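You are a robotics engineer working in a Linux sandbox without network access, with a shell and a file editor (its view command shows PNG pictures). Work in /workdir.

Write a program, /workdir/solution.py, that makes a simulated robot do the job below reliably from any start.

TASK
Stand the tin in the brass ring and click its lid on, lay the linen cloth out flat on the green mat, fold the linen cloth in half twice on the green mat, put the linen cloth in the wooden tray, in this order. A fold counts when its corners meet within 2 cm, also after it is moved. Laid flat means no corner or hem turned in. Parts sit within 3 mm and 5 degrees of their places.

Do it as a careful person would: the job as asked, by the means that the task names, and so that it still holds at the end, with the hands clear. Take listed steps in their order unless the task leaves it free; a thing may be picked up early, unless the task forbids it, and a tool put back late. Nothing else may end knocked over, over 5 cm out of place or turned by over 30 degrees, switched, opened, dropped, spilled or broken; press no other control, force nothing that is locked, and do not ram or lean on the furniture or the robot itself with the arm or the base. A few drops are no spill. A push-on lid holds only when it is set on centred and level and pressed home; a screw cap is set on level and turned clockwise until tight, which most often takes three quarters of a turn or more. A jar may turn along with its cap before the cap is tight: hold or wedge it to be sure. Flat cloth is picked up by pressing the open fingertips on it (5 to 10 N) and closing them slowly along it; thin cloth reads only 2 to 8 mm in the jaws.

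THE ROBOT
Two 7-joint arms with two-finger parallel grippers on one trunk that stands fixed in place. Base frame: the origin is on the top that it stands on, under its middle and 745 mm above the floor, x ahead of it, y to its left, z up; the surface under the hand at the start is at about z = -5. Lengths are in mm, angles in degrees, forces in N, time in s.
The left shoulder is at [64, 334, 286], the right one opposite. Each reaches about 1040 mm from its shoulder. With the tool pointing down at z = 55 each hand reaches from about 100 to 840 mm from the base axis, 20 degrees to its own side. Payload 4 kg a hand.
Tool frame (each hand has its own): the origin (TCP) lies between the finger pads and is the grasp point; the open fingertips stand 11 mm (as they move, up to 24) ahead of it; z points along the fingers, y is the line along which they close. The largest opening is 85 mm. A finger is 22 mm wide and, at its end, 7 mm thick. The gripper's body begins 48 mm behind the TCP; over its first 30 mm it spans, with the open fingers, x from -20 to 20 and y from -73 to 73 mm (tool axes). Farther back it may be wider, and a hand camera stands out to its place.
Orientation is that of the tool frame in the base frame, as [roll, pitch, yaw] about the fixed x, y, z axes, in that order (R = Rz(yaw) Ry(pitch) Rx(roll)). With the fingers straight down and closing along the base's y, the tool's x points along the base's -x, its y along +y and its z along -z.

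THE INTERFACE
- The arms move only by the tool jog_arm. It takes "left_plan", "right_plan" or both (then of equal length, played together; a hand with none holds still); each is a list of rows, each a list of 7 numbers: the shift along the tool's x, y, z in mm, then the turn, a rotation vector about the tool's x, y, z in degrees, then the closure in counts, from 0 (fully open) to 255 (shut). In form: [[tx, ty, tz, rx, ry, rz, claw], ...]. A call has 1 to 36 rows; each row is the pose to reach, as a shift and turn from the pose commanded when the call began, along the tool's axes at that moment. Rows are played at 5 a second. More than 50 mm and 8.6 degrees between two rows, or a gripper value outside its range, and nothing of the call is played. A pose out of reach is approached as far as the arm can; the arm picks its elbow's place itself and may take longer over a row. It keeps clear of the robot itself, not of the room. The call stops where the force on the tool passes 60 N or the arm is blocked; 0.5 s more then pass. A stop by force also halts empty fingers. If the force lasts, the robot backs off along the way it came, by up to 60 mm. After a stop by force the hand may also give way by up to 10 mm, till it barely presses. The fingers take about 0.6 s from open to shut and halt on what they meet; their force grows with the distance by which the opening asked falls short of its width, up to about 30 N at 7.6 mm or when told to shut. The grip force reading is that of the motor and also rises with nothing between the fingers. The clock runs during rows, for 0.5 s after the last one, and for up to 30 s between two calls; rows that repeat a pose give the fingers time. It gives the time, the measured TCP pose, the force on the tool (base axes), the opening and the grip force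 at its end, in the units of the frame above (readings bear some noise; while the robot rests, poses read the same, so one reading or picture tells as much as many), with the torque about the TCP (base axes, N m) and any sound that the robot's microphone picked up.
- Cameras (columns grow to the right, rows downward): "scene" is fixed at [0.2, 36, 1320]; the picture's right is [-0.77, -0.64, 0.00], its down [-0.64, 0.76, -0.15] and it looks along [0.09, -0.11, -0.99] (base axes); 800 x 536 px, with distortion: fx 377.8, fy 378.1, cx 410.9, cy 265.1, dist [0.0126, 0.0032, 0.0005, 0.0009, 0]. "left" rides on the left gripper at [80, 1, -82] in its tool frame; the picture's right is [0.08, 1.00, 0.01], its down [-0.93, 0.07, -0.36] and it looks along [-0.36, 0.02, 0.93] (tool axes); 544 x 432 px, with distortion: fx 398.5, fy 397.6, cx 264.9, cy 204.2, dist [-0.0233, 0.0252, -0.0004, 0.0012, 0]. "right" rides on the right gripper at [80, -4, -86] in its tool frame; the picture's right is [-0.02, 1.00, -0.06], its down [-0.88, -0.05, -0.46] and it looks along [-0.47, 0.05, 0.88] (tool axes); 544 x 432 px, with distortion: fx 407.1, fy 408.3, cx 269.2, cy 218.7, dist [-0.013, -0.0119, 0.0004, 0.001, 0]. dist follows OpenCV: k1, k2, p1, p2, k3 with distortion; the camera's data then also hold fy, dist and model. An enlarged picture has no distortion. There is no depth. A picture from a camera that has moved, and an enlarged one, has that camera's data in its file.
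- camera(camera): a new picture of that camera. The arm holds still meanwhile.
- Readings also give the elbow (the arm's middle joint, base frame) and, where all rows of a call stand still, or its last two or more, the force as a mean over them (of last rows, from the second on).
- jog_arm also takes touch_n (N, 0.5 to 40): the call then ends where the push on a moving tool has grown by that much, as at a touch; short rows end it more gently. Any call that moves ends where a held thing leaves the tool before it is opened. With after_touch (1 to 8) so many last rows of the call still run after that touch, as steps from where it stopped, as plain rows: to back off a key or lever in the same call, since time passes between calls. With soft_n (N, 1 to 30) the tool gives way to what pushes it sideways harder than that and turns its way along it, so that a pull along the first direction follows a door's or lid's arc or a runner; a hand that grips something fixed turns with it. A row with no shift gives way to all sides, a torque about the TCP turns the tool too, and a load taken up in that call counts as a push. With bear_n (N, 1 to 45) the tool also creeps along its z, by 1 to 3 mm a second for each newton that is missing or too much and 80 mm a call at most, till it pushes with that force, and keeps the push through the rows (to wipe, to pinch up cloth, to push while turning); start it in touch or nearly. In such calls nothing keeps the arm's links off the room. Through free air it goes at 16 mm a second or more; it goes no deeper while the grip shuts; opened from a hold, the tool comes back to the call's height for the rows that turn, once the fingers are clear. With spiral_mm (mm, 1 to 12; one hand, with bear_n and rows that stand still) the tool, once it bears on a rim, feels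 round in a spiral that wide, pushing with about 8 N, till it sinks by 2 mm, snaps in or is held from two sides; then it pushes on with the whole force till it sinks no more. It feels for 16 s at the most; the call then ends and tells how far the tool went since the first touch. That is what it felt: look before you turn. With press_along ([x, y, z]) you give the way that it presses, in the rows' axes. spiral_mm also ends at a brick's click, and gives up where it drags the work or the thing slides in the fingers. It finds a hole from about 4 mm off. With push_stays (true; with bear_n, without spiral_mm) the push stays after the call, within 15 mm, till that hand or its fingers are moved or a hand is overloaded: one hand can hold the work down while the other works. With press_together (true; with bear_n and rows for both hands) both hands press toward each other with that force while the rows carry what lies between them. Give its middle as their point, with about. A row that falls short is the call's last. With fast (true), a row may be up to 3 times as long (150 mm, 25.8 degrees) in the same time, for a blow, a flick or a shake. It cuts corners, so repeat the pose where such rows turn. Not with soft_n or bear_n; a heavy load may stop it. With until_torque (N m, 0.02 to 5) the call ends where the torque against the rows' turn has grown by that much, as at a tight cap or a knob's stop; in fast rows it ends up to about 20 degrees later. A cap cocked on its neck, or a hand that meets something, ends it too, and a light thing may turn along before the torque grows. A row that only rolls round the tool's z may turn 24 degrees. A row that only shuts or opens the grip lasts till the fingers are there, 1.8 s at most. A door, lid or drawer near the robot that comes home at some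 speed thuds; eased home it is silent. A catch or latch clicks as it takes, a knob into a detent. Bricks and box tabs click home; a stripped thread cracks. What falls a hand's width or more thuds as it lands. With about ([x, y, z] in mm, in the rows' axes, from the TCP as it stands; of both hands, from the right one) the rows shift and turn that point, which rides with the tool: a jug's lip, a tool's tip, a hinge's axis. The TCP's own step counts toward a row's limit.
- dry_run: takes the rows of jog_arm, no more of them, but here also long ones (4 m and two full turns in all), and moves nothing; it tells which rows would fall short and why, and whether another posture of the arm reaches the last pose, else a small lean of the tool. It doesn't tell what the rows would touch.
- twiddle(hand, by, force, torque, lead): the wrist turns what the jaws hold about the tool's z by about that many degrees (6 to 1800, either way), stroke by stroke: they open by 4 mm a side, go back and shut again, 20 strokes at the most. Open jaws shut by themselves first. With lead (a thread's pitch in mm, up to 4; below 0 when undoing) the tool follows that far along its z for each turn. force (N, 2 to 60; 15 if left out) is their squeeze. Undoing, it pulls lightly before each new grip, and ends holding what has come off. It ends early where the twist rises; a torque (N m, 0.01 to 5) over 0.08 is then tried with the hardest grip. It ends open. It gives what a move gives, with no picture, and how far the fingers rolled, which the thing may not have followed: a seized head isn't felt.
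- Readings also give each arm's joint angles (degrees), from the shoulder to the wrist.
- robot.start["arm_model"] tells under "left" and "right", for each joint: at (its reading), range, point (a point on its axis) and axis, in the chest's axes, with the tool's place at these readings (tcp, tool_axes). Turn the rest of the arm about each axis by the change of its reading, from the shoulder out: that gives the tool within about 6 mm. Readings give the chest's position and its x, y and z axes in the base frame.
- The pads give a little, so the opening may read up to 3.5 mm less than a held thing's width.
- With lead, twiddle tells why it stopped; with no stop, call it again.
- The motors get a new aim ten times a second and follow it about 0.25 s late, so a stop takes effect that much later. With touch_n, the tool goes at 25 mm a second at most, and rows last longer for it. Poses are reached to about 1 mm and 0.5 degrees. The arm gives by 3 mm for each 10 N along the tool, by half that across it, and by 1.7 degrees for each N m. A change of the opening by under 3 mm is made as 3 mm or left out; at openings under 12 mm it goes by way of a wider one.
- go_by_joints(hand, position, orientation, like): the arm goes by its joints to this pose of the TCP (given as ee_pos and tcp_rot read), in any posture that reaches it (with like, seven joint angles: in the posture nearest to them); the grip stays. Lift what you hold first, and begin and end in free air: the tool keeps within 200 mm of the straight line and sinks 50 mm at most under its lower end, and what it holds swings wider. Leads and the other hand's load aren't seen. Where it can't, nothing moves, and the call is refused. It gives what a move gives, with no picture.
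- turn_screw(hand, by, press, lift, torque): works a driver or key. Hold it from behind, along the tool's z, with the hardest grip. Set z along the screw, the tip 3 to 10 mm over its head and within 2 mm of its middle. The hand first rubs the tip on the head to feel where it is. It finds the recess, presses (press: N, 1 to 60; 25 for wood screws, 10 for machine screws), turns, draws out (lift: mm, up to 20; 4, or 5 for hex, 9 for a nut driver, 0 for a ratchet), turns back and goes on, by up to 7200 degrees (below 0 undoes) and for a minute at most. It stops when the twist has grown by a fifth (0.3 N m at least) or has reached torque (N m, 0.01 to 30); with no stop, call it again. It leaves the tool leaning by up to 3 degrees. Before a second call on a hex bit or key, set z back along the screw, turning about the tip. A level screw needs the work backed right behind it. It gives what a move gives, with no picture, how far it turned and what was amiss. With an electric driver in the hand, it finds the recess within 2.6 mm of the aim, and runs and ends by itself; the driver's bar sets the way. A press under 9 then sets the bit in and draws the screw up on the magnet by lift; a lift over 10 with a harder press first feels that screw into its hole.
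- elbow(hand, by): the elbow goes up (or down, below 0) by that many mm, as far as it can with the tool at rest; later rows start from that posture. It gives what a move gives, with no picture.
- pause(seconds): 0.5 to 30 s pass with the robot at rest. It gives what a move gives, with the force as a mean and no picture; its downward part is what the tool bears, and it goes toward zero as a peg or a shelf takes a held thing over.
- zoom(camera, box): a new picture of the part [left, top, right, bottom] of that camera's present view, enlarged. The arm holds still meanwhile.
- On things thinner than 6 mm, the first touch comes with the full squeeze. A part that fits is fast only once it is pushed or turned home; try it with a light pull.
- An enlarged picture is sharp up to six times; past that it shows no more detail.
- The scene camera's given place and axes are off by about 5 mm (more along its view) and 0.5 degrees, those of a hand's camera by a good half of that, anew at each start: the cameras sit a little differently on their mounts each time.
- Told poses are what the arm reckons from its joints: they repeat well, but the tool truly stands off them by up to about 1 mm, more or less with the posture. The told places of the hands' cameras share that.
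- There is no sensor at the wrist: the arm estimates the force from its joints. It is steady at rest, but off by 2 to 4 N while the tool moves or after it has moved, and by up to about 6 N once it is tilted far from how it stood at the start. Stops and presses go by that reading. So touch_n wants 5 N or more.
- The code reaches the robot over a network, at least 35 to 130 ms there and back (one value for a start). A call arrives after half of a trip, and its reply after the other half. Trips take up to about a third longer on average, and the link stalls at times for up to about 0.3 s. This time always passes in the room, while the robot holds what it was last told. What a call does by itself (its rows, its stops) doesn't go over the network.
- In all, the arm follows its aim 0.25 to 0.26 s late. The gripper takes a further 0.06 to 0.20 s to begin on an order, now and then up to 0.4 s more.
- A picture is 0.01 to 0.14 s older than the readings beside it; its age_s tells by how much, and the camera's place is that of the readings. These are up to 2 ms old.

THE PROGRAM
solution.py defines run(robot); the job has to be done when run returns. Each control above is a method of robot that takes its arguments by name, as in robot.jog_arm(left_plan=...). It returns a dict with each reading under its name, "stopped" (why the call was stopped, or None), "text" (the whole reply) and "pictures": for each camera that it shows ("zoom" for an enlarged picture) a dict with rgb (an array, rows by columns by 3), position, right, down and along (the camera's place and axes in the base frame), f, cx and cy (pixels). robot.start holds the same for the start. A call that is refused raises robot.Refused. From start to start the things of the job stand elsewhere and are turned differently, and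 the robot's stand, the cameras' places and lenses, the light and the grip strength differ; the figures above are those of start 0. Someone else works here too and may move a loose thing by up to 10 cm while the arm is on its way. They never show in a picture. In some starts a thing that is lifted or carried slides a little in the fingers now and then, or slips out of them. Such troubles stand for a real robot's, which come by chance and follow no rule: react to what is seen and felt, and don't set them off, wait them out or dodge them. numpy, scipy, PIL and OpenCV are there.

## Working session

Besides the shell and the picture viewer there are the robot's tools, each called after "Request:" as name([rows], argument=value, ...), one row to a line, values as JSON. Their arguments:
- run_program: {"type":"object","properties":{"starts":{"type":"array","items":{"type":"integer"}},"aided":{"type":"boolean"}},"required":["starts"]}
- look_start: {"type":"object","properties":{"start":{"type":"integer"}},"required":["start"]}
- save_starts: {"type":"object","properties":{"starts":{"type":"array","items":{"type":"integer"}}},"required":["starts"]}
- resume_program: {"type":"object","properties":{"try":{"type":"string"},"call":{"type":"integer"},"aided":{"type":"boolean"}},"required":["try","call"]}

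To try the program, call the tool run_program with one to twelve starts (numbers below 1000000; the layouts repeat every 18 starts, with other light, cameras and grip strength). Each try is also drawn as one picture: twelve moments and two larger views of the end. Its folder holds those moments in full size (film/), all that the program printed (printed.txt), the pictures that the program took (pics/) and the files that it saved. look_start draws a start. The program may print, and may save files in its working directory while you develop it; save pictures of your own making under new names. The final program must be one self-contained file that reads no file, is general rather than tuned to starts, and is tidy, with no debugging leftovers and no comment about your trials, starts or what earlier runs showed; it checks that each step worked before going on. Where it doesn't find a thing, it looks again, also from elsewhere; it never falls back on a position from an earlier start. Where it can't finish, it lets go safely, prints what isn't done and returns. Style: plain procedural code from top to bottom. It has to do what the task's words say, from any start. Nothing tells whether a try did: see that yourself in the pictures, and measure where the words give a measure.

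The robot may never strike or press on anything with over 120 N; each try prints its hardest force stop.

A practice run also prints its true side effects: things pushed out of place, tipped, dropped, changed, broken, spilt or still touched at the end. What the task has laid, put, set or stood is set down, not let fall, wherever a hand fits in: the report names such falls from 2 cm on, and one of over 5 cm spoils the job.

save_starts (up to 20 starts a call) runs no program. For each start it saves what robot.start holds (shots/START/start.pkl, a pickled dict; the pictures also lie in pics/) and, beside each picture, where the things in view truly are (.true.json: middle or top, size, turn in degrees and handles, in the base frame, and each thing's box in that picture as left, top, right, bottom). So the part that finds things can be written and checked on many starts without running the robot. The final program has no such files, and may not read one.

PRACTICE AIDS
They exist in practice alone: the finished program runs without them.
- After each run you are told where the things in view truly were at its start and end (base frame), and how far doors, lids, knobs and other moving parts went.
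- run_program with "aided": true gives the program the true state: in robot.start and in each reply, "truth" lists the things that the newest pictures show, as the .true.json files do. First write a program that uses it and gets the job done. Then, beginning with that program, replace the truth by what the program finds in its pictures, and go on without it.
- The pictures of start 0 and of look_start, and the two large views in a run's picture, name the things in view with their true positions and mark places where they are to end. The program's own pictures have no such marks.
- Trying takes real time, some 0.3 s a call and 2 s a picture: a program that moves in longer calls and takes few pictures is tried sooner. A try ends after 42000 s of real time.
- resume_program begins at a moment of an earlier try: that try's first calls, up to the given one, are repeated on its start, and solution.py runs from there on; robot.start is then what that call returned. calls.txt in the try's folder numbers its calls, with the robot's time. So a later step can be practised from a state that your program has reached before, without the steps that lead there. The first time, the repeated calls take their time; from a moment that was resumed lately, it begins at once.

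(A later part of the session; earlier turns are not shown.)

```bash
cd /workdir; cat src/f_fold.py src/y_run.py
```

```text
# ---------------------------------------------------------------- folding the cloth and putting it away

OVERHANG = 22  # how far an end of the cloth is put over the table's edge, to be taken there by its faces
INSET = 21  # how far from the corners of that end the hands take it
ROUGH, NEAT, FAIR = 16, 7.5, 10.5  # how far the outline may be off after the first fold, after the second, and later
FOUR_LAYERS = 2.2  # the jaws read more than this on the cloth folded twice

# The hands' way in the second fold, as (share of the way, height).
ARC = (.03, 30), (.2, 92), (.42, 150), (.6, 150), (.8, 98), (.91, 54), (.965, 24)


def finger_pose(xy, height, yaw, opening, tilt, splay):
    """The pose with the front fingertip at xy. Tilt points the fingers to the rear, splay points them to the tray."""
    q = np.array([0, 0, 0, yaw, 0, 0, claw(opening)], float)
    pads = Rotation.from_euler('ZX', [yaw, tilt], degrees=True)
    axes = (pads * Rotation.from_euler('Y', splay, degrees=True)).as_matrix() @ np.diag([-1., 1., -1.])
    turned, q[4:6] = yaw_and_lean(axes)
    q[3] += wrap(turned - yaw)
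    q[:3] = (lifted(xy, S['z0'] + height) + pads.apply([0, opening / 2, 11 * np.sin(np.radians(splay))])
             - axes[:, 2] * tip_ahead(opening))
    return q


def near_enough(hand, *poses):
    return all((joints := posture(hand, q)) is not None and joints[3] > 19 and joints[5] < 111 for q in poses)


def play_rows(rows):
    if play({hand: [row[hand] for row in rows] for hand in HANDS}):
        raise Mishap('a move with the cloth was stopped')


def ends_of(corners):
    """The rear and the front corners, the left one first in each pair."""
    order = corners[np.argsort(corners @ S['v'])]
    return [two[np.argsort(-two @ S['u'])] for two in (order[:2], order[2:])]


def folded_ends(cloth, square, allowed):
    """The ends of the folded cloth. Layers that do not cover each other show in the size and shape of its outline."""
    if cloth is None:
        raise Mishap('the folded cloth was not found')
    corners, wavy, blunt = four_sides(cloth)
    rear, front = ends_of(corners)
    sizes = side_lengths(corners) if square else np.array([length(left - right) for left, right in (rear, front)])
    excess = sizes - S['side'] / 2
    log('NOTE', 'excess', excess.round(), 'wavy %.0f blunt %.0f' % (wavy, blunt.max()), 'gap', log_gap(square))
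    if max(-excess.min() - 2, excess.max(), wavy + 2, blunt.max() + 1) > allowed + leeway():
        raise Mishap('the folded cloth\'s corners do not meet')
    return rear, front


def corners_from(cloth, toward):
    """The corners of the outline, beginning with the one that lies farthest this way."""
    corners = four_sides(cloth)[0]
    return np.roll(corners, -np.argmax(corners @ toward), 0)


def check_open_corner(cloth, toward, find):
    """Where all four corners meet, the top layer has to reach the outline, and none may stand up in a slanting view."""
    corners = corners_from(cloth, toward)
    outward = unit(corners[0] - corners[2])
    log_tag('slant')
    slanting = find(look_at(corners[0] - outward * 20, 190, lean=outward * 40)) or cloth
    stands = max((slanting['edge'] @ outward).max() - (cloth['edge'] @ outward).max(), 0)
    log('NOTE', 'stands', stands, 'gap', log_gap(True)); log_cloth(None)
    if np.hypot(top_layer_short(cloth, corners), 1.5 * stands) > 13.5 + leeway():
        raise Mishap('the top corner of the cloth falls short or stands up')


def overhangs_of(cloth, rear, front, depth):
    """How far the folded cloth reaches beyond the table where each hand will take it, by sight and by its depth."""
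    places = [spot(corner @ S['u'] - SIDE[hand] * INSET, S['table edge'] + OVERHANG)
              for hand, corner in zip(HANDS, front)]
    seen = np.array([OVERHANG + hem_beyond(cloth['picture'], xy, S['v']) for xy in places])
    told = rear @ S['v'] + depth - S['front'] - S['table edge']
    overhangs = told + np.clip(seen - told, -8, 8) / 2
    log('overhangs', dict(zip(HANDS, overhangs.round(1))), seen, told)
    return np.where(front @ S['v'] > S['front'] - 9, overhangs, 0)


def scoop_poses(along, overhang, tilt, splay):
    """The poses by which the front finger gets below an overhanging end, those that shut the jaws, and where they do.

    A hand that can lie flat enough reaches in under the end. A steeper one pins the cloth with its rear finger and
    turns the end up against it with the front one, easing off once so that the hem cannot jam across the jaws.
    """
    def at(out, height, opening):
        return finger_pose(spot(along, S['table edge'] + out), height, heading(S['u']), opening, tilt, splay)

    cos, sin = way(tilt)
    if tilt < 38:
        flap = np.interp(tilt, [20, 30], [36, 29])
        pin, wide, touching = overhang - flap, (flap + 10) / cos, (flap - 3) / cos
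        openings = np.linspace(wide, touching + 4, 3), (*np.linspace(touching, 13, 6), 20, 20, 16, 13, 0, 0)
        below, shutting = ([at(pin + w * cos, np.interp(w, [13, touching - 10, touching], [6, 8, 3]) - w * sin, w)
                            for w in part] for part in openings)
    else:
        wide, pin = 85 if tilt < 45 else 70, np.interp(tilt, [30, 55], [overhang - 26, 4])
        level, last = np.interp(tilt, [30, 55], [4 + 11 * abs(way(splay)[1]), 0]), max(4 - pin, 0) / cos
        below = [at(out, -32, wide) for out in (overhang + 10, 4)] + [at(4, level - last * sin, wide)]
        shutting = [at(pin + min(w, last) * cos, level - min(w, last) * sin, w)
                    for w in (*np.linspace(wide, 29, 6), 25, 21, 17, 13, 0, 0)]
    return [at(overhang + 12 - 60 * cos, 110, wide), at(overhang + 11, 25, wide)] + below, shutting, pin


def edge_tilt(hand, along, overhang, splay):
    """The flattest tilt with which the hand can work at the table's edge."""
    for tilt in range(66 if hand == 'left' else 26, 7, -1):
        around, shutting, _ = scoop_poses(along, overhang, tilt, splay)
        if near_enough(hand, *around, *shutting):
            break
    return tilt


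def take_at_edge(front, overhangs, splays):
    """Take all layers of the overhanging end near its two corners.

    Returns for each hand where it holds the cloth, its tilt, and the length of the flap that reaches into its jaws.
    """
    places = {hand: corner @ S['u'] - SIDE[hand] * INSET for hand, corner in zip(HANDS, front)}
    overhangs = dict(zip(HANDS, overhangs))
    tilts = {hand: edge_tilt(hand, places[hand], overhangs[hand], splays[hand]) for hand in HANDS}
    plans = {hand: scoop_poses(places[hand], overhangs[hand], tilts[hand], splays[hand]) for hand in HANDS}
    around = [dict(zip(HANDS, both)) for both in zip(plans['left'][0], plans['right'][0])]
    log('tilts', tilts, splays)
    jump('right', around[0]['right'])
    jump('left', changed(around[0]['left'], around[0]['left'][:2] + S['u'] * 30))
    if play(in_step(around, 10, 7)):
        raise Mishap('the way round the table\'s edge was blocked')
    log_hand('under'); log_peek('right'); log_peek('left')
    if play({'left': plans['left'][1], 'right': [around[-1]['right']] * 10 + plans['right'][1]}):
        raise Mishap('the jaws were stopped at the table\'s edge')
    log_hand('taken'); log_peek('right'); log_peek('left')
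    check_held()
    return ({hand: spot(places[hand], S['table edge'] + plans[hand][2]) for hand in HANDS}, tilts,
            {hand: overhangs[hand] - plans[hand][2] for hand in HANDS})


def toward_right_foot(along):
    """How much (-1 to 1) the right hand's work at the table's edge should give way along the mat for its reach."""
    off = FOOT['right'] - spot(along, 0)
    return np.clip(off @ S['u'] / 120, -1, 1) * np.interp(-off @ S['v'], [560, 615], [0, 1])


def fold_once(corners):
    """Lift the cloth by the middles of two opposite hems and lay it across the mat, one end over the table's edge."""
    middles = (corners + np.roll(corners, -1, 0)) / 2
    left, right = middles[np.argmax(middles @ S['u']) - np.array([0, 2])]
    axis, span = heading(left - right), length(left - right) - 26
    middle = (left + right) / 2 + way(axis + 90) * 5  # the lower half loses a little in the fold
    axis, turns = heading(S['u']) + wrap(axis - heading(S['u'])), (0, 180)
    goals = {hand: q for hand, turn in zip(HANDS, turns)
             for q in pinch_poses(hand, middle + SIDE[hand] * way(axis) * span / 2, axis)
             if abs(q[3] - axis - turn) < 1}
    if len(goals) < 2:
        raise Mishap('the middles of the hems are out of reach')
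    pinch(goals)
    half, along = S['side'] / 2, S['work'] - 84 + 55 * toward_right_foot(S['work'] - 35)
    less = np.interp(edge_tilt('right', along, OVERHANG, 0), [20, 26], [8, 6])  # a steep hand misses an end that droops
    rest = spot(along, S['table edge'] + OVERHANG - less - half)
    across = heading(S['u']) - 90 - np.degrees(less / half)

    def at(xy, angle, height):
        return pair(xy, angle, span - 2, height, turns)

    def before_rest(distance, height):
        return at(rest + way(across + 90) * distance, across, height)

    run_up = next((d for d in range(280, 220, -10) if usable('right', before_rest(d, half - 12)['right'])), 220)
    air = rest + way(across + 90) * run_up
    carry([at(middle, axis, 30), at(middle, axis, half + 15)], 25)
    check_held()
    carry([at(middle + (air - middle) * t, axis + (across - axis) * t, half + 15) for t in np.linspace(0, 1, 9)], 25)
    log('AT air', run_up)
    grazing = (run_up, half - 12), (165, half - 30)  # the hems are brushed backward before they bear any weight
    carry([before_rest(*point) for point in (*grazing, (112, half - 65), (62, 65), (20, 25), (8, 10), (0, 6))], 18)
    check_held()
    log_hand('laid')
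    let_go(across)
    log('FOLD1')
    cloth = look_at_cloth(rest + S['u'] * 65 + S['v'] * 15, 500)
    rear, front = folded_ends(cloth, False, ROUGH)
    if top_layer_short(cloth, corners_from(cloth, S['u'] - S['v'])) > 9 + 2 * leeway():
        raise Mishap('the top layer of the cloth falls short')
    return rear, front, overhangs_of(cloth, rear, front, S['side'])


def fold_again(rear, front, overhangs):
    """Take both layers of the overhanging end by its corners and lay it on the other end."""
    half, square, give = S['side'] / 2, heading(S['u']), min(toward_right_foot(front[1] @ S['u']), 0)
    splays = {'left': 14 - 16 * give, 'right': 10 * give}
    while splays['left'] < 42 and edge_tilt('left', front[0] @ S['u'] - INSET, overhangs[0], splays['left']) < 45:
        splays['left'] += 1
    if np.abs(overhangs - OVERHANG + [0, 4]).max() > 10:
        raise Mishap('the end of the cloth does not lie at the table\'s edge')
    held, tilts, flaps = take_at_edge(front, overhangs, splays)
    turn = wrap(heading(front.mean(0) - rear.mean(0)) + 90 - square)
    leftward, forward = way(square + turn), way(square + turn - 90)
    hems = {hand: corner - leftward * SIDE[hand] * INSET for hand, corner in zip(HANDS, rear)}
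    goal = {hand: hems[hand] + leftward * 3 + forward * (flaps[hand] + 7 + SIDE[hand]) for hand in HANDS}

    def one(hand, t, height, opening, last_tilt):
        tilt = np.interp(t, [0, .7], [tilts[hand], last_tilt])
        height -= (opening + 7) * min(way(tilt)[1], 0)
        return finger_pose(held[hand] + (goal[hand] - held[hand]) * t, height, square + turn * t, opening, tilt,
                           splays[hand])

    last = {hand: next((tilt for tilt in range(-14, 24, 2) if usable(hand, one(hand, 1.06, 9, 34, tilt))), 24)
            for hand in HANDS}

    def at(t, height, opening=0):
        return {hand: one(hand, t, min(height, half - 5 - flaps[hand]), opening, last[hand]) for hand in HANDS}

    carry([at(t, height) for t, height in ARC], 16)
    for hand in HANDS:  # stiff cloth pushes its lower half along
        slid = 8 + hem_beyond(snap(hand), hems[hand] - forward * 8, -forward)
        log('NOTE', 'slid', slid); log_cloth(None)
        goal[hand] -= forward * .7 * slid
    carry([at(*ARC[-1]), at(1, 10)], 8)  # on a slant, so that no slack gets under the fingers
    log_hand('over'); log_peek('right'); log_peek('left')
    check_held()
    tipping_flaps = [at(1 + k / 60, 14 + 3 * k, 34) for k in range(6)]
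    play_rows([at(1, 10 + w / 10, w) for w in (13, 20, 27, 34)] + tipping_flaps)
    lift_off(wide=True)
    log('FOLD2', last)
    cloth = look_at_cloth(rear.mean(0) + S['v'] * half / 2, 380)
    rear, front = folded_ends(cloth, True, NEAT)
    if stripe_order(cloth, grown(cloth['mask'], -10)) < .65 * S['stripe order']:
        raise Mishap('a layer of the cloth was left behind in the fold')
    check_open_corner(cloth, S['u'] - S['v'], lambda picture: find_cloth(mat_view(picture)))
    return rear, front


def slide_to_edge(rear, front):
    """Slide the folded cloth under the left hand's open fingertips through a quarter turn, until its open side overhangs.

    Returns the corners at the mat's edge and how far the cloth overhangs at each.
    """
    half, middle, last = S['side'] / 2, (rear + front).mean(0) / 2, heading(S['u']) - 90
    first = last + 90 + wrap(heading(front[0] - rear[0]) - last)
    along = middle @ S['u'] + 40 - 60 * min(toward_right_foot(front[1] @ S['u']), 0)
    goal = spot(along, S['table edge'] + OVERHANG - half / 2)

    def at(t, height=0):
        angle = first + (last - first) * min(1, 1.3 * t)
        return hold_pose('left', middle + (goal - middle) * t + way(angle) * 30, height, angle, 85)

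    for _ in range(3):
        park('right')
        set_down({'left': at(0)})
        level = pose('left')[2] - at(0)[2] - 1
        if move('left', *(at(t, level) for t in np.linspace(0, 1, 20)), step=9):
            break
        log_hand('pushed %.1f' % level, 'left')
        lift_off(['left'])
        cloth = look_at_cloth(goal, 380)
        rear, front = folded_ends(cloth, False, FAIR)
        overhangs = overhangs_of(cloth, rear, front, half)
        if np.abs(overhangs - OVERHANG).max() < 8:
            return front, overhangs
        first = last + wrap(heading(rear[0] - rear[1]) - 90 - last)
        middle = rear.mean(0) + way(first) * half / 2
    raise Mishap('the folded cloth could not be slid to the table\'s edge')


def put_in_tray(front, overhangs):
    """Take the folded cloth by its open side, all four corners in one hand, and draw it in over the tray's rear rim."""
    half, square = S['side'] / 2, heading(S['u'])
    bay, angle, size = S['bay']
    angle = square + wrap(angle - square)
    ahead, rim = way(angle - 90), -size[1] / 2 - TRAY_WALL
    lines = {hand: bay + way(angle) * SIDE[hand] * (length(front[0] - front[1]) / 2 - INSET) for hand in HANDS}
    splays, last = {'right': min(16 * toward_right_foot(front[1] @ S['u']), 0)}, {'left': 25, 'right': 0}
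    for hand in ('right', 'left'):
        splays.setdefault(hand, abs(splays['right']) + 14)
        while splays[hand] < 60 and not near_enough(hand, *(
                finger_pose(lines[hand] + ahead * out, height, angle, 0, last[hand], splays[hand])
                for out, height in ((rim - 25, half + 35), (half / 2 + 5, 45)))):
            splays[hand] += 1
    held, tilts, flaps = take_at_edge(front, overhangs, splays)
    if opening('left') < FOUR_LAYERS:
        raise Mishap('not all corners came into the jaws')

    def lifting(t, height):
        return {hand: finger_pose(held[hand] - (S['v'] * 70 + S['u'] * 90 * t) * t, height - flaps[hand], square, 0,
                                  tilts[hand] * (1 - t) + last[hand] * t, splays[hand]) for hand in HANDS}

    def laying(out, height, bent=0, opening=0):
        return {hand: finger_pose(lines[hand] + ahead * (out + opening - bent * flaps[hand]),
                                  height - (1 - bent) * flaps[hand], angle, opening, last[hand], splays[hand])
                for hand in HANDS}

    carry([lifting(.15, 55), lifting(.55, half - 10), lifting(1, half + 35)], 18)
    check_held()
    log_hand('hung'); log_peek('scene')
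    carry([laying(rim - 22, half + 40)], 20)
    end = min(half / 2, size[1] / 2 - 35 + flaps['left'])
    carry([laying(rim - 22, half + 12), laying(rim + 15, half), laying(end - 30, 45, 1), laying(end, 25, 1),
           laying(end, TRAY_FLOOR + 6, 1)], 16)
    log_hand('in tray'); log_peek('left')
    check_held()
    leaving = (0, 6, 9), (0, 6, 13), (0, 8, 13), (.3, 14, 13), (.7, 20, 13), (1, 26, 13), (1, 48, 13)
    play({hand: [laying(end + on * max(flaps[hand] - 18, 0), TRAY_FLOOR + up, 1, max(opening(hand), 4) + gap)[hand]
                 for on, up, gap in leaving] for hand in HANDS})
    play(in_step([{hand: changed(hand, pose(hand)[:2] + S['u'] * 45 - S['v'] * 30, rise=90) for hand in HANDS}], 25, 7))
    park('left')
    log('TRAY'); log_tag('bay')
    cloth = find_cloth_in_bay(look_at(bay, 360))
    log_cloth(cloth)
    folded_ends(cloth, True, FAIR)
    if cloth['hidden'].mean() > .2:
        raise Mishap('the cloth lies on the tray\'s rim')
    check_open_corner(cloth, S['u'] + S['v'], find_cloth_in_bay)
    park('right')


def fold_flat(corners):
    front, overhangs = slide_to_edge(*fold_again(*fold_once(corners)))
    survey_tray('lid on the tin')
    put_in_tray(front, overhangs)


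def fold_and_put_away():
    """Fold the cloth and put it in the tray. If it comes out badly, begin again."""
    while True:
        corners = lay_flat()
        try:
            return fold_flat(corners)
        except Mishap as mishap:
            log('MISHAP', mishap)
            put_down()


# ---------------------------------------------------------------- the whole job

def wake_up(robot):
    S.update({'robot': robot, 'reply': robot.start, 'z0': 0., 'mount error': np.zeros(6), 'heard': '', 'calls': 0,
              'claw': {hand: claw(robot.start[hand + '_width']) for hand in HANDS},
              'pressed': {hand: 0 for hand in HANDS},
              'dice': np.random.default_rng(0), 'fetches': 0, 'crumpled': [], 'clearest': {}, 'snags': []})
    q = pose('right')
    S['mount'] = reframed(robot.start['pictures']['right'], -tool_axes(q).T @ q[:3], tool_axes(q).T)


def survey():
    survey_mat()
    calibrate_camera()
    survey_tray('ring')
    survey_edges()


def deal_with_cloth():
    survey_tray('lid on the tin')
    S['work'] = max((corners_of(*S['tray']) @ S['u']).max() + 195, FOOT['right'] @ S['u'] - 50)
    log('WORK', S['work'])
    feel_table_edge()
    fold_and_put_away()


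def let_go_safely():
    """Set down what is still held and take both hands up."""
    if 'work' in S:
        put_down()
    for hand in HANDS:
        if claw(opening(hand) - 5) < S['claw'][hand]:
            touch_down(hand, changed(hand, height=15))
            play({hand: [changed(hand, opening=opening(hand) + 16)] * 2})
        rise(hand)


def run(robot):
    robot = Counted(robot)  # dev
    wake_up(robot)
    steps = [(survey, 'finding the mat, the tray and the ring'),
             (stand_tin_in_ring, 'standing the tin in the ring'),
             (click_lid_on, 'clicking the lid on'),
             (deal_with_cloth, 'laying the cloth flat, folding it twice and putting it in the tray')]
    try:
        while steps:
            steps[0][0]()
            steps.pop(0)
    except (GiveUp, robot.Refused) as reason:
        log('GiveUp:', reason)
        print('Stopped: %s. Not done: %s.' % (reason, '; '.join(name for _, name in steps)))
        with suppress(GiveUp, robot.Refused):
            let_go_safely()
```

```bash
cd /workdir; cat src/z_dev.py; cat dev/final.py; cat dev/sum.sh
```

```text
import sys, pickle, time, os
_log = open('log.txt', 'a') if not os.environ.get('OFFLINE') else sys.stdout
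_t0 = time.time(); LIMIT = 5400
def log(*a):
    if not os.environ.get('QUIET'): print(*[np.round(x, 1).tolist() if isinstance(x, np.ndarray) else round(float(x), 2) if isinstance(x, (float, np.floating)) else x for x in a], file=_log, flush=True)
def log_reply():
    r = S['reply']
    extra = {k: v for k, v in r.items() if not k.startswith(('left_', 'right_', 'chest')) and k not in ('text', 'clock', 'truth', 'pictures') and v and 'joints allow' not in k and not k.startswith('stopped in')}
    if extra and not (len(extra) == 1 and 'as much as was asked' in str(extra)): log('   !', r['clock'], str(extra)[:260])
def log_hand(tag, *hands):
    r = S['reply']
    for h in hands or HANDS:
        log(tag, h[0], 't', r['clock'], 'rt %.0f' % (time.time() - _t0), 'call', S['robot'].calls, pose(h), 'F', r[h + '_ft_force'], 'w', r[h + '_width'], r[h + '_grip_force'], 'J', np.round(r[h + '_joint angles']).astype(int).tolist())
def log_shot(shot, reply):
    S['n'] = S.get('n', 0) + 1
    S['truth'] = reply.get('truth', [])
    state = {k: v for k, v in S.items() if k not in ('robot', 'mount', 'reply')}
    state['mount'] = {k: v for k, v in S['mount'].items() if k != 'rgb'}; state['reply'] = {k: v for k, v in S['reply'].items() if k != 'pictures'}
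    pickle.dump(dict(pic=shot, tag=S.get('tag', ''), S=state, call=S['robot'].calls, last=dict(truth=S['truth'])), open('snap%02d.pkl' % S['n'], 'wb'))
    log('  snap', S['n'], S.get('tag', ''), 'call', S['robot'].calls, 't', S['reply']['clock'])
def log_tag(t): S['tag'] = t
def truth(name, key='centre'):
    for t in S.get('truth', []):
        if t['name'] == name and key in t: return t
def log_truth(*names):
    for n in names:
        t = truth(n)
        if t: log('    TRUE', n, {k: v for k, v in t.items() if k not in ('name', 'box', 'corners')})
class Counted:
    def __init__(self, robot): self.robot = robot; self.calls = 0; self.start = robot.start; self.Refused = robot.Refused
    def __getattr__(self, name):
        def call(**kw):
            self.calls += 1
            if time.time() - _t0 > LIMIT: raise RuntimeError('dev time limit')
            return getattr(self.robot, name)(**kw)
        return call
def resume(robot, path):
    S.update(pickle.load(open(path, 'rb'))['S']); S['robot'] = Counted(robot); S['n'] = 0; S.setdefault('calls', 0); S.setdefault('clearest', {}); S.setdefault('snags', []); S.setdefault('stripe order', 1)
    r = S['reply'] = robot.start if 'left_width' in robot.start else S['robot'].pause(seconds=.5)
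    S['claw'] = {h: (255 if r[h + '_width'] < 10 else claw(r[h + '_width'] - 12) if r[h + '_grip_force'] > 10 else claw(round(r[h + '_width']))) for h in HANDS}
    S['pressed'] = {h: 0 for h in HANDS}
def uv(p): return [round(float(np.dot(p[:2], S['u']) - S['work'])), round(float(np.dot(p[:2], S['v']) - S['front']))] + [round(z - S['z0']) for z in p[2:]]
def log_cloth(cloth):
    t = truth('linen cloth')
    if t: log('CLOTH', t['lies_open'], 'top', round(t['top_z'] - S['z0']), [uv(p) for p in t['own_corners']])
    if t and cloth is not None and t['lies_open'] > .85:
        P = np.array(t['own_corners']); P = np.array([P[np.argmin(np.linalg.norm(P[:, :2] - k, axis=1))] for k in four_sides(cloth)[0]])
        log('   true', side_lengths(P[:, :2]).round(), 'skew %.0f' % skew_of(P[:, :2]), 'z', (P[:, 2] - S['z0']).round())
    if cloth is not None:
        c, wavy, blunt = four_sides(cloth)
        log('   seen', side_lengths(tips_of(cloth, c)).round(), 'skew %.0f %.0f' % (skew_of(c), skew_of(tips_of(cloth, c))), 'wavy %.1f blunt %.1f' % (wavy, blunt.max()), 'hidden', cloth['hidden'].sum(), [uv(p) for p in c])
def log_peek(cam):
    if cam == "scene": return log_zoom(tip_place(pose("left")), 200, 150)
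    S['truth'] = S['robot'].camera(camera=cam).get('truth', []); log_cloth(None)
def fake_state(robot, st):
    import json
    T = sum([json.load(open(f'/workdir/shots/{st}/pics/000_{c}.true.json'))['things'] for c in ('scene', 'left', 'right')], [])
    class R: start = pickle.load(open(f'/workdir/shots/{st}/start.pkl', 'rb'))
    wake_up(R); S['robot'] = Counted(robot); r = S['reply'] = S['robot'].pause(seconds=.5)
    S['claw'] = {h: claw(round(r[h + '_width'])) for h in HANDS}
    m = [t for t in T if t['name'] == 'green mat'][0]; t = T[0]; b = [t for t in T if t['name'] == 'wooden tray' and 'top' in t][0]
    u, v = way(m['yaw']), way(m['yaw'] - 90); c = np.array(m['top'][:2])
    S.update({'u': u, 'v': v, 'front': c @ v + 340, 'back': c @ v - 340, 'end': c @ u - 480, 'far end': c @ u + 480, 'z0': m['top'][2], 'tray': (np.array(t['centre'][:2]), t['yaw'], np.array(t['size'][:2])), 'bay': (np.array(b['top'][:2]), b['yaw'], np.array(b['size']))})
    S['work'] = max((corners_of(*S['tray']) @ S['u']).max() + 195, FOOT['right'] @ S['u'] - 50)
def log_zoom(c, rad=230, z=0):
    if 'scene' not in S: S['scene'] = {k: v for k, v in S['robot'].camera(camera='scene')['pictures']['scene'].items() if k != 'rgb'}
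    px = project(S['scene'], circle(c, rad, z)); lo = np.maximum(px.min(0), 0); hi = np.minimum(px.max(0), [800, 536])
    S['truth'] = S['robot'].zoom(camera='scene', box=[int(lo[0]), int(lo[1]), int(hi[0]), int(hi[1])]).get('truth', []); log_cloth(None)
def log_gap(square):
    t = truth('linen cloth')
    if not t: return None
    P = np.array(t['own_corners']); D = np.linalg.norm(P[:, None] - P, axis=-1)
    return round(D.max()) if square or t['lies_open'] < .35 else round(np.sort(D, 1)[:, 1].max())
def log_heights(front):
    t = truth('linen cloth')
    if t: P = np.array(t['own_corners']); return [round(P[np.argmin(np.linalg.norm(P[:, :2] - k, axis=1)), 2] - S['z0']) for k in front]
def log_corner(cloth, out, tag):
    if cloth is None: return
    c = four_sides(cloth)[0]; xy = c[np.argmax(c @ out)]; d = unit(xy - c.mean(0))
    for name, h, lean in (('outside', 170, -35),):
        log_tag(tag + name)
        try: look_at(xy - d * 20, h, 0, d * lean)
        except GiveUp: log('no view', name)
# builds the final file from src without the development lines
import ast, glob, re, sys
text=''.join(open(f).read() for f in sorted(glob.glob('/workdir/src/*.py')) if 'z_dev' not in f)
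lines=text.split('\n'); drop=set()
for node in ast.walk(ast.parse(text)):
    dev=isinstance(node,ast.Expr) and isinstance(node.value,ast.Call) and isinstance(node.value.func,ast.Name) and re.match(r'log(_|$)',node.value.func.id)
    dev=dev or isinstance(node,ast.Assign) and isinstance(node.targets[0],ast.Name) and node.targets[0].id.startswith('log_')
    if dev:
        assert lines[node.lineno-1].strip().startswith('log') or lines[node.lineno-1].endswith('# dev'), lines[node.lineno-1]
        drop|=set(range(node.lineno-1,node.end_lineno))
out='\n'.join(l for k,l in enumerate(lines) if k not in drop and not l.endswith('# dev')).rstrip()+'\n'
out=out.replace('except Mishap as mishap:','except Mishap:')
ast.parse(out); assert not re.search(r'(?<!np\.)\blog(_\w+)?\(',out) and 'truth' not in out
open(sys.argv[1] if len(sys.argv)>1 else '/workdir/solution.py','w').write(out); print(out.count('\n'),'lines, longest',max(map(len,out.split('\n'))))
for d in $(ls -d /workdir/runs/$1* | sort -t t -k4 -n); do echo -n "$(basename $d | sed 's/.*start//'): "; awk '/^CLOTH/{if(!f)printf "%d ",$2*100+.5} /^span/{printf "(%d%s) ",$2,$3} /^MISHAP/{f=0;printf "[M:%s %s %s] ",$3,$4,$NF} /^pull back/{printf "PB "} /^smooth/{printf "s"} /^square/{printf "q"} /^pull in/{printf "PI "} /^fetch/{printf "F "} /^shake/{printf "SH "} /^FOLD/{f=1;printf "%s ",$1} /^NOTE/{$1="";printf "{%s } ",$0} /^TRAY/{printf "TRAY "} /out of reach/{printf "OOR "} /refused/{printf "REF "} /^seated/{printf "spiral "} /^moved/{printf "moved "} /left the tool/{printf "SLIP "} /^take /{printf "%s ",$2} /Error|GiveUp:|Mishap:/{printf "<<%s>> ",substr($0,length($0)-30)} /^END r/{printf "t=%d rt=%s",$4,$6}' $d/log.txt | sed 's/\.0\b//g; s/{ unreachable }/!/g; s/heights /h/g; s/excess //g; s/, / /g; s/wavy /w/g; s/blunt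 /b/g; s/gap /G/g; s/{ edge [0-9]* }//; s/{ /{/g; s/ }/}/g'; echo; done
```

```bash
cd /workdir; cat src/*.py dev/guard.py > solution.py; python3 -c "import ast;ast.parse(open('solution.py').read())"; df -h /workdir | tail -1; du -sh runs | tail -1; cat src/e_cloth.py
```

```text
/dev/vda        252G   17G   66G  20% /
15G	runs
# ---------------------------------------------------------------- handling the cloth

CLOTH_SIDE = 338
PATIENCE = 2750  # the number of calls after which the cloth is not spread again
PINCH = 42  # the opening from which the fingertips gather a ridge of cloth
HELD = .5  # the jaws read more than this with cloth in them
SIDE = {'left': 1, 'right': -1}


def pinch_poses(hand, xy, yaw, opening=PINCH):
    """The usable poses with both open fingertips on the mat, for this yaw and for the opposite one."""
    poses = []
    for angle in yaw + 180 * np.arange(-3, 4):
        if abs(angle - middle_yaw(hand, xy)) < 180:
            toward = way(angle) * np.sign(way(angle) @ (FOOT[hand] - xy)) * (1 if length(xy - FOOT[hand]) < 450 else -1)
            leaning = (tip_pose(xy, 0, angle, opening, toward * slant) for slant in range(0, 25, 3))
            poses.append(next((q for q in leaning if usable(hand, q) and in_reach(hand, changed(q, rise=40))), None))
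    return [q for q in poses if q is not None]


def pair(middle, axis, span, height, turns=(0, 0), lean=0):
    """Both hands shut, span apart along the axis, the left one at its head and leaning out by `lean`."""
    return {hand: hold_pose(hand, middle + SIDE[hand] * way(axis) * span / 2, height, axis + turn,
                            lean=-way(axis) * lean * (hand == 'left')) for hand, turn in zip(HANDS, turns)}


def set_down(goals):
    """Bring the fingertips down until they touch."""
    for hand in sorted(goals, reverse=True):
        jump(hand, np.r_[raised(hand, goals[hand])[:6], S['claw'][hand]])
    tops = {hand: raised(hand, q) for hand, q in goals.items()}
    play(in_step([tops] * 2 + [{hand: changed(q, rise=up) for hand, q in goals.items()} for up in (40, 20, 8)], 25, 7))
    for hand, q in goals.items():
        touch_down(hand, q)


def gathering(hand, press=2.4):
    """Rows that press the open fingertips on the cloth and shut them along it."""
    wide = 85 - S['claw'][hand] / 3
    return [changed(hand, rise=tip_ahead(w) - tip_ahead(wide) - press, opening=w)
            for w in (wide, *np.linspace(wide, 13, 5), 0, 0)]


def pinch(goals):
    set_down(goals)
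    log_hand('down', *goals)
    rows = {hand: gathering(hand) for hand in goals}
    play(rows)
    log_hand('pinch', *goals)
    if min(map(opening, goals)) < HELD:
        play({hand: rows[hand][::-1] for hand in goals})
        raise Mishap('the fingers got no cloth')


def check_held(hands=HANDS):
    if min(map(opening, hands)) < HELD:
        raise Mishap('the cloth slipped out of a hand')


def let_go(axis, gap=18):
    """Open both hands a little and draw them off the ends of the ridge that they held."""
    play({hand: [changed(hand, opening=gap)] * 2 for hand in HANDS})
    apart = {hand: raised(hand, changed(q, q[:2] + SIDE[hand] * way(axis) * 28), q[2] - S['z0'] - 8)
             for hand, q in zip(HANDS, map(pose, HANDS))}
    play(in_step([apart, {hand: raised(hand, q) for hand, q in apart.items()}], 18, 7))


def lift_off(hands=HANDS, wide=False):
    """Take the hands straight up, and open them wide on the way if that is asked."""
    tops = {hand: changed(raised(hand, pose(hand)), opening=85 if wide else None) for hand in hands}
    play(in_step([{hand: changed(hand, rise=up) for hand in hands} for up in (0, 3, 20, 45)] + [tops], 32, 7))


def drag_out(hand):
    """Hang the cloth from one hand and lay it down at full length at the place of work."""
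    q = pose(hand)
    low, high = (150, 290) if hand == 'right' else (20, 220)
    yaw = np.clip(q[3], low, high)
    path = [(tip_place(q), max(q[2] - S['z0'], 50), q[3]), (spot(S['work'] - 40, -190), max(q[2], 150), yaw)]
    path += [(spot(S['work'] + along, out), height, yaw) for along, out, height in
             ((60, -160, 460), (290, -130, 460), (220, -135, 400), (-90, -160, 60), (-135, -160, 16))]
    carry([{hand: hold_pose(hand, *point)} for point in path], 38)
    play({hand: [changed(hand, opening=50)] * 2})
    S['crumpled'] = []


def put_down():
    """After a mishap, lay down on the mat what is still held, and take the arms out of each other's way."""
    for _ in range(3):
        holding = [hand for hand in HANDS if S['claw'][hand] > 240 and opening(hand) > HELD][-1:]
        log_hand('put down')
        free = [hand for hand in HANDS if hand not in holding]
        for hand in free:
            if S['claw'][hand] > 200:
                play({hand: [changed(hand, rise=3, opening=40)] * 2})
        for hand in free * 2:
            with suppress(Mishap):
                park(hand)
        with suppress(Mishap):
            for hand in holding:
                drag_out(hand)
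            return


def tray_room(xy):
    """How far a point lies outside the tray."""
    return -cv2.pointPolygonTest(np.float32(corners_of(*S['tray'])), tuple(map(float, xy)), True)


def fetch_cloth():
    """Find the cloth by its stripes, lift it clear of its neighbours by one end and take it to the place of work."""
    park('left')
    log_tag('heap')
    places = spot(S['end'], -380), spot(S['work'], -200), S['bay'][0], spot(S['end'] - 200, -380)
    for (height, contrast), place in product(((500, .04), (380, .02)), places):
        points = find_stripes(look_at(place, height, -30), place, contrast)
        if points is not None and length(points.mean(0) - place) > 110:
            points = find_stripes(look_at(points.mean(0), height, -30), points.mean(0), contrast)
        if points is not None and len(points) > 700:
            break
    else:
        raise GiveUp('the cloth was not found')
    middle = points.mean(0)
    goal = spot(S['work'] - 80, -100) + S['dice'].normal(size=2) * 60 * S['fetches']
    S['fetches'] += 1
    for xy in points[np.argsort(np.linalg.norm(points - goal, axis=1))][20::10]:
        xy = xy + unit(middle - xy) * 14
        poses = pinch_poses('right', xy, heading(middle - xy))
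        if poses and abs(tray_room(xy)) > 45:
            log('fetch', xy, middle); log_truth('linen cloth')
            grip = min(poses, key=lambda q: abs(q[3] - 220))
            pinch({'right': grip})
            upward = (xy, 60), ((xy + middle) / 2, 330)
            carry([{'right': hold_pose('right', *point, grip[3])} for point in upward], 38)
            return drag_out('right')
    raise GiveUp('the cloth lies out of reach')


def grips_at(cloth, hand, tip, axis):
    """Pinches near a tip with both fingertips on the cloth, as (cost, pose); best is a ridge along the axis."""
    near = cloth['grid'][covered(cloth, circle(tip['at'], 70, 0)[:, :2]) & cloth['mask']]
    near = near[np.argsort(np.linalg.norm(near - tip['at'], axis=1))]
    prints = np.array([[x, y] for x in (-12, 12) for y in (-PINCH / 2 - 11, 0, PINCH / 2 + 11)])
    grips = []
    for turn in (0, 30, -30, 60, -60, 90):
        yaw = axis + turn
        fits = cloth['mask'][cells(cloth, near[:, None] + prints @ way(np.array([yaw, yaw + 90])))].all(1)
        xy = near[fits.argmax()]
        if fits.any() and min(tray_room(xy + way(yaw + 90) * y) for y in (-34, 0, 34)) > 17:
            grips += [(abs(turn) / 250 + length(xy - tip['at']) / 150 + length(q[4:6]) / 100, q)
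                      for q in pinch_poses(hand, xy, yaw)]
    return grips


def hem_likeness(cloth, a, b):
    """How far the outline between two tips runs straight, and along the stripes or across them (0 to 1)."""
    count = len(cloth['edge'])
    run, first = min(((q['index'] - p['index']) % count, p['index']) for p, q in ((a, b), (b, a)))
    straight = np.clip((length(a['at'] - b['at']) / run - .8) / .15, 0, 1)
    return cloth['with the weave'][(first + np.arange(run)) % count].mean() * straight


def can_spread(goals, turn):
    """Whether the wrists can turn far enough for the whole way over the front edge and back."""
    return all(abs(q[3] + turn - middle_yaw(hand, spot(S['work'] + SIDE[hand] * 155, out))) < 160
               for hand, q in goals.items() for out in (70, -310))


def choose_pair(cloth, tried, turn_over):
    """Pinches at the two tips that most likely are the ends of one hem, on another side than those tried in vain.

    Returns the poses, whether it looks like a whole hem, and the side of the cloth as a heading.
    """
    def trust(tip):
        crumpled = any(length(xy - tip['at']) < 75 for xy in S['crumpled'])
        return 0 if crumpled else np.interp(tip['corner'], [0, .15, 1], [.1, .8, 1])

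    pairs = []
    for a, b in permutations(cloth['tips'], 2):
        apart = length(a['at'] - b['at'])
        if apart > 190:
            hem, inward = hem_likeness(cloth, a, b), leads_inward(a['at'], b['at'], cloth['middle'])
            side = heading(a['at'] - b['at']) + (-90 if inward else 90)
            whole = hem > .5 and 295 < apart < 365 and cloth['mask'].sum() > 55000
            score = (1.2 * np.interp(hem, [.25, .55], [0, 1]) * np.interp(apart, [275, 300, 350, 375], [0, 1, 1, 0])
                     + np.interp(apart, [170, 320, 340, 460], [0, .3, .3, -1]) + .4 * hem + .8 * (trust(a) + trust(b))
                     + (-2 if turn_over else .2) * inward + whole * (.3 * inward + min(apart - 295, 28) / 30)
                     - 1.5 * sum(abs(wrap(side - other)) < 45 for other in tried) + S['dice'].normal() * .05)
            pairs.append((score, whole, side, a, b))
    best = (-99, None, False, 0)
    for score, whole, side, a, b in sorted(pairs, key=lambda entry: -entry[0]):
        axis = heading(a['at'] - b['at'])
        turn = wrap(heading(S['u']) - axis)
        if score - .4 < best[0] or abs(turn) > 135:
            continue
        grips = grips_at(cloth, 'left', a, axis), grips_at(cloth, 'right', b, axis)
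        for (left_cost, left), (right_cost, right) in product(*grips):
            goals = {'left': left, 'right': right}
            twist = abs(left[3] + turn - 135) + abs(right[3] + turn - 190)
            total = score - left_cost - right_cost - abs(turn) / 500 - twist / 3000
            if total > best[0] and can_spread(goals, turn) and side_by_side(left, right):
                best = total, goals, whole and max(abs(wrap(q[3] - axis, 180)) for q in (left, right)) < 5, side
                log_pair = (round(score, 2), round(total, 2), uv(a['at']), uv(b['at']), a['corner'], b['corner'], turn, wrap(left[3] - axis, 180), wrap(right[3] - axis, 180))
    if best[1]: log('pair', *log_pair)  # dev
    return best[1:]


def leads_inward(left, right, body):
    """Whether the cloth's body is in front of the hands once they stand side by side along the mat."""
    return cross(left - right, body - right) < 0


def shake_out(cloth):
    """Take the cloth by one tip and lay it down anew."""
    options = [(tip['corner'] + length(tip['at'] - cloth['middle']) / 200 - cost + S['dice'].normal() * .1, hand, q)
               for tip in cloth['tips'] for hand in HANDS
               for cost, q in grips_at(cloth, hand, tip, heading(tip['at'] - cloth['middle']))]
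    if not options:
        return fetch_cloth()
    _, hand, q = max(options, key=lambda option: option[0])
    log('shake', hand, q)
    if hand == 'left':
        park('right')
    pinch({hand: q})
    drag_out(hand)


def held_span():
    return length(tip_place(pose('left')) - tip_place(pose('right')))


def hang(goals):
    """Lift the cloth by two pinches and draw it gently taut between them. Returns their span and the hands' turns."""
    def pull():
        return (np.array(S['reply']['right_ft_force']) - S['reply']['left_ft_force'])[:2] @ S['u']

    pinch(goals)
    left, right = tip_place(goals['left']), tip_place(goals['right'])
    middle, span, square = (left + right) / 2, length(left - right) - 8, heading(S['u'])
    axis = square - wrap(square - heading(left - right))
    turns = [goals[hand][3] - axis for hand in HANDS]
    air = spot(S['work'], -140)
    carry([pair(middle, axis, span, 40, turns)]
          + [pair(middle + (air - middle) * t, axis + (square - axis) * t, span, 130 + 210 * min(1, 1.5 * t), turns)
             for t in np.linspace(0, 1, 7)], 40)
    pulls = [pull()]
    while span < 400 and pulls[-1] < np.median(pulls[-6:-1] or pulls) + 4:
        check_held()
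        span += 8
        if play(in_step([pair(air, square, span, 340, turns)], 20, 7)):
            raise Mishap('the cloth was pulled out of a hand')
        pulls.append(pull())
    check_held()
    log('pulls', np.array(pulls))
    return held_span() - 10, turns


def stroking(hand, reach):
    """Rows that open the shut jaws on the cloth: one fingertip holds it down while the other strokes it by `reach`."""
    q = pose(hand)
    return [changed(q, q[:2] + unit(reach) * w / 2, opening=w, rise=tip_ahead(w) - tip_ahead(0) - 1.5)
            for w in (0, *np.linspace(13, length(reach), 7))]


def smooth_ridges():
    """Stroke out the two pinched ridges toward the rear."""
    for hand in HANDS:
        touch_down(hand, changed(hand, rise=-8))
    play({hand: stroking(hand, (PINCH + 3) * (SIDE[hand] * S['u'] / 10 - S['v'])) for hand in HANDS})
    lift_off(wide=True)


def lay_inward(span, turns, by_hem):
    """Let the cloth hang beyond the table's edge and draw it in over it, which wipes its trailing part flat."""
    square = heading(S['u'])
    along = max(S['work'], (corners_of(*S['tray']) @ S['u']).max() + span / 2 + 35)

    def at(out, height):
        return pair(spot(along, out), square, span, height, turns)

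    last = next((out for out in range(-302, -150, 10) if all(usable(*entry) for entry in at(out, 8).items())), -150)
    rest, height = at(last, 8), 55 if by_hem or span > 330 else 110
    for hand, q in rest.items():
        for level in pinch_poses(hand, tip_place(q) - S['v'] * PINCH / 2, q[3]):
            if by_hem and abs(level[3] - q[3]) < 1:
                rest[hand] = tip_pose(tip_place(q), 8, q[3], 0, level[4:6])
    carry([at(70, 330), at(70, height + 15), at(-100, height), at(last + 10, height), at(last - 2, 25), rest], 30)
    check_held()
    S['crumpled'] = [] if by_hem else [tip_place(q) for q in rest.values()]
    smooth_ridges() if by_hem else let_go(square, 36)


def lay_outward(span, turns, beyond):
    """Lay the cloth down toward the front and let go so far beyond the mat's edge, where the ridges fall out."""
    carry([pair(spot(S['work'], out), heading(S['u']), span, height, turns)
           for out, height in ((-305, 325), (-303, 300), (-235, 250), (beyond - 62, 45), (beyond, 14))], 26)
    S['crumpled'] = []
    let_go(heading(S['u']), 36)


def safe_overhang(cloth, goals):
    """How far beyond the mat a held side may be let go. Cloth that unfolds there would draw the rest off the table.

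    Only the front side has been wiped flat before, so at any other side all that is missing may be rolled in.
    """
    missing = CLOTH_SIDE - cloth['mask'].sum() / CLOTH_SIDE
    if min(q[:2] @ S['v'] for q in goals.values()) < cloth['middle'] @ S['v']:
        return np.clip(45 - missing, -50, 30)
    return np.interp(missing, [110, 160], [30, 5])


def spread(cloth, goals, by_hem):
    """Hang the cloth from two points and lay it down. A held hem has to lead, or it would end folded back."""
    inward = leads_inward(tip_place(goals['left']), tip_place(goals['right']), cloth['middle'])
    span, turns = hang(goals)
    by_hem = by_hem and 275 < span < 330
    log('span', span, ('I' if inward else 'O') if by_hem else 'g')
    if by_hem and not inward:
        lay_outward(span, turns, safe_overhang(cloth, goals))
    else:
        lay_inward(span, turns, by_hem)


def slide_ways(hand, path):
    """The usable ways for a hand to follow a path, as (cost, poses, balls round the arm).

    Fingertips that glide over the cloth go with the flat of a finger ahead, or the slit between them would catch it,
    and they had better trail than dig in.
    """
    (start, press), (end, _) = path
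    gliding, outward, ways = unit(end - start) * (press < 1), heading(start - FOOT[hand]), []
    leans = [slant * way(outward) for slant in range(-24, 25, 3)]
    leans += [slant * way(outward + turn) for slant in (-16, -8, 8, 16) for turn in (45, 90, 135)]
    for yaw, lean in product(heading(S['u']) + 90 * np.arange(-2, 3), leans):
        if abs(way(yaw) @ gliding) < .7:
            poses = [tip_pose(xy, -depth, yaw, 0, lean) for xy, depth in ((start, 0), *path)]
            if all(usable(hand, changed(q, rise=up)) for q in poses[1:] for up in (0, 40)):
                cost = length(lean) + max(lean @ gliding, 0) + abs(cross(lean, gliding))
                balls = [arm_balls(hand, p) for q in poses[1:] for p in (q, raised(hand, q))]
                ways.append((cost + abs(yaw - middle_yaw(hand, start)) / 30 - SIDE[hand] * start[1] / 50, poses, balls))
    return ways


def slide(*paths):
    """Set shut fingertips on the cloth and move each along its path of (xy, depth of press). False if out of reach.

    A fingertip that should glide stops where it catches the cloth.
    """
    plans = [dict(zip(hands, both)) for hands in permutations(HANDS) for both in product(*map(slide_ways, hands, paths))]
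    for plan in sorted(plans, key=lambda plan: sum(cost for cost, _, _ in plan.values())):
        if len(plan) == 1 or min(map(clearance, plan['left'][2], plan['right'][2])) > 25:
            break
    else:
        log('NOTE unreachable')
        return False
    plan = {hand: poses for hand, (_, poses, _) in plan.items()}
    set_down({hand: poses[0] for hand, poses in plan.items()})
    start, end = ({hand: changed(poses[k], rise=pose(hand)[2] - poses[0][2]) for hand, poses in plan.items()}
                  for k in (1, 2))
    if paths[0][0][1] < 1:
        play({hand: [q] * 2 for hand, q in start.items()})
        glider = next(iter(plan))
        move(glider, end[glider], step=5, touch_n=10)
        if S['reply']['stopped']: log('NOTE caught %.0f' % length((pose(glider) - end[glider])[:2]))  # dev
    else:
        play(in_step([start, start, end], 7, 7))
    log_hand('slid', *plan)
    lift_off(plan, wide=True)
    if len(plan) > 1:
        park(min(HANDS, key=lambda hand: length(pose(hand)[:2] - FOOT['left'])))
    return True


def drawing(xy, shift, press=1.5):
    return [(xy, press), (xy + shift, press)]


def pull_back(cloth):
    """Slide a spread cloth that reaches over the front edge back by its rear corners. False if that cannot be done."""
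    inner = cloth['grid'][grown(cloth['mask'], -17)]
    if S['crumpled'] or cloth['mask'].sum() < 55000:
        return False
    rear = (inner @ S['v']).min() - S['front']
    left, right = [inner[np.argmax(inner @ (SIDE[hand] * S['u'] - S['v']))] for hand in HANDS]
    shift = spot(S['work'], min(-336, rear - 10)) - (left + right) / 2
    if length(left - right) < 190 or rear + shift @ S['v'] < -365:
        return False
    log('pull back', uv(left), uv(right), shift @ S['v'])
    return any(slide(drawing(left, shift + (aside + 2) * S['u']), drawing(right, shift + (aside - 2) * S['u']))
               for aside in (0, -10, -20))


def pull_in(cloth):
    """Draw what hangs over the front edge up onto the mat. False if it is out of reach."""
    inner = cloth['grid'][grown(cloth['mask'], -7)]
    band = inner[inner @ S['v'] > (inner @ S['v']).max() - 40]
    left, right = (band[band @ S['u'] * side > (band @ S['u'] * side).max() - 25].mean(0) for side in (1, -1))
    log('pull in', uv(left), uv(right))
    places = (left, right) if length(left - right) > 190 else [band.mean(0)]
    return slide(*(drawing(xy, -110 * S['v']) for xy in places))


def skew_of(corners):
    return length(corners[0] - corners[2]) - length(corners[1] - corners[3])


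def stroke_out(corners, end, other):
    """Hold a hem down and stroke lightly along it and off its end. That pulls it taut and turns its corner out."""
    along = unit(corners[other] - corners[end])
    inward = way(heading(along) + 90) * np.sign(cross(along, corners.mean(0) - corners[end]))
    corner = corners[end] + 17 * inward
    stroke = drawing(corner + along * 95, -along * (95 + min(17, tray_room(corner) - 17)), .3)
    log('smooth', uv(corners[end]), uv(corners[other]))
    return any(slide(stroke, drawing(corner + along * far + inward * aside, 0, 7))
               for far, aside in ((288, 3), (288, 70), (235, 3)))


def square_up(corners, skew):
    """Draw the ends of the shorter diagonal apart."""
    a, b = corners[[1, 3]] if skew > 0 else corners[[0, 2]]
    pull = unit(a - b) * (abs(skew) / 4 + 5)
    log('square', skew)
    return slide(drawing(a - unit(pull) * 45, pull, 5), drawing(b + unit(pull) * 45, -pull, 5))


def smooth(cloth, done):
    """Work on the worst fault of a nearly flat cloth that is not in the list of those done. False if none is left."""
    corners, wavy, blunt = four_sides(cloth)
    tips = tips_of(cloth, corners)
    if cloth['mask'].sum() < 99000 or wavy > 20 or blunt.max() > 25:
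        return False
    strokes = []
    for end, step in product(range(4), (1, 3)):
        other = (end + step) % 4
        along, slack = unit(corners[other] - corners[end]), CLOTH_SIDE - length(tips[other] - tips[end])
        name = [round((heading(d) - heading(S['u'])) / 45) % 8 for d in (along, corners[end] - cloth['middle'])]
        if name not in done and (blunt[end] > 5 or slack > 9):
            strokes.append((2 * blunt[end] + slack + (tips[end] - corners[end]) @ along, name, end, other))
    for _, name, end, other in sorted(strokes, reverse=True):
        done.append(name)
        if stroke_out(corners, end, other):
            return True
    if abs(skew_of(tips)) < 6 or blunt.max() > 9 or done.count('square') > 2:
        return False
    done.append('square')
    return square_up(corners, skew_of(tips))


def unevenness(cloth):
    """How far the cloth is from a full square on the open mat. Below 1, no corner or hem is turned in."""
    corners, wavy, blunt = four_sides(cloth)
    tips = tips_of(cloth, corners)
    slack = CLOTH_SIDE - side_lengths(tips).min()
    hidden = sum(tray_room(xy) > 12 for xy in cloth['edge'][cloth['hidden']])
    return max(wavy / 9, blunt.max() / 6.5, slack / 13, abs(skew_of(tips)) / 9, hidden / 15)


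def leeway():
    """The checks keep a margin to what the job allows. They give it up (0 to 5 mm) as patience runs out."""
    return np.interp(S['calls'] / PATIENCE, [.5, .85], [0, 5])


def lay_flat():
    """Spread the cloth again and again, from other sides when that gains nothing, and smooth it until it lies flat.

    Each time that it comes out nearly flat, a little more of what is left is put down to its own size and waves.
    If a corner stays tucked under, the cloth is turned over, so that the corner can be stroked out.
    """
    widest, tried, smoothed, nearly_flat = 0, [], [], 0
    while S['calls'] < PATIENCE:
        try:
            cloth = look_at_cloth(spot(S['work'], -200), 570)
            if cloth is None:
                fetch_cloth()
                continue
            area = cloth['mask'].sum()
            in_front = cloth['edge'] @ S['v'] > S['front'] - 12
            overhanging = (cloth['hidden'] & in_front).sum()
            if (cloth['hidden'] & ~in_front).mean() > .15 and area < 55000:
                fetch_cloth()
                continue
            if overhanging >= 15 and pull_back(cloth):
                continue
            if overhanging > 110 and pull_in(cloth):
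                continue
            if smooth(cloth, smoothed):
                continue
            if unevenness(cloth) < min(1 + nearly_flat / 12 + leeway() / 12, 1.6):
                corners = four_sides(cloth)[0]
                S['side'] = side_lengths(corners).mean()
                S['stripe order'] = stripe_order(cloth, grown(cloth['mask'], -10))
                return corners
            if not .55 * widest < area < widest + 4000:
                widest, tried = area, []
            nearly_flat, smoothed = nearly_flat + (area > 104000), []
            turn_over = area > 104000 and nearly_flat % 3 == 2 and four_sides(cloth)[2].max() > 11
            goals, by_hem, side = choose_pair(cloth, tried, turn_over)
            if goals and len(tried) < (12 if widest > 104000 else 7 if by_hem else 4):
                tried = [] if turn_over else tried + [side]
                spread(cloth, goals, by_hem and not turn_over)
            else:
                widest, tried = 0, []
                shake_out(cloth)
        except Mishap as mishap:
            log('MISHAP', mishap)
            put_down()
    raise GiveUp('the cloth could not be laid flat and folded neatly in time')
```

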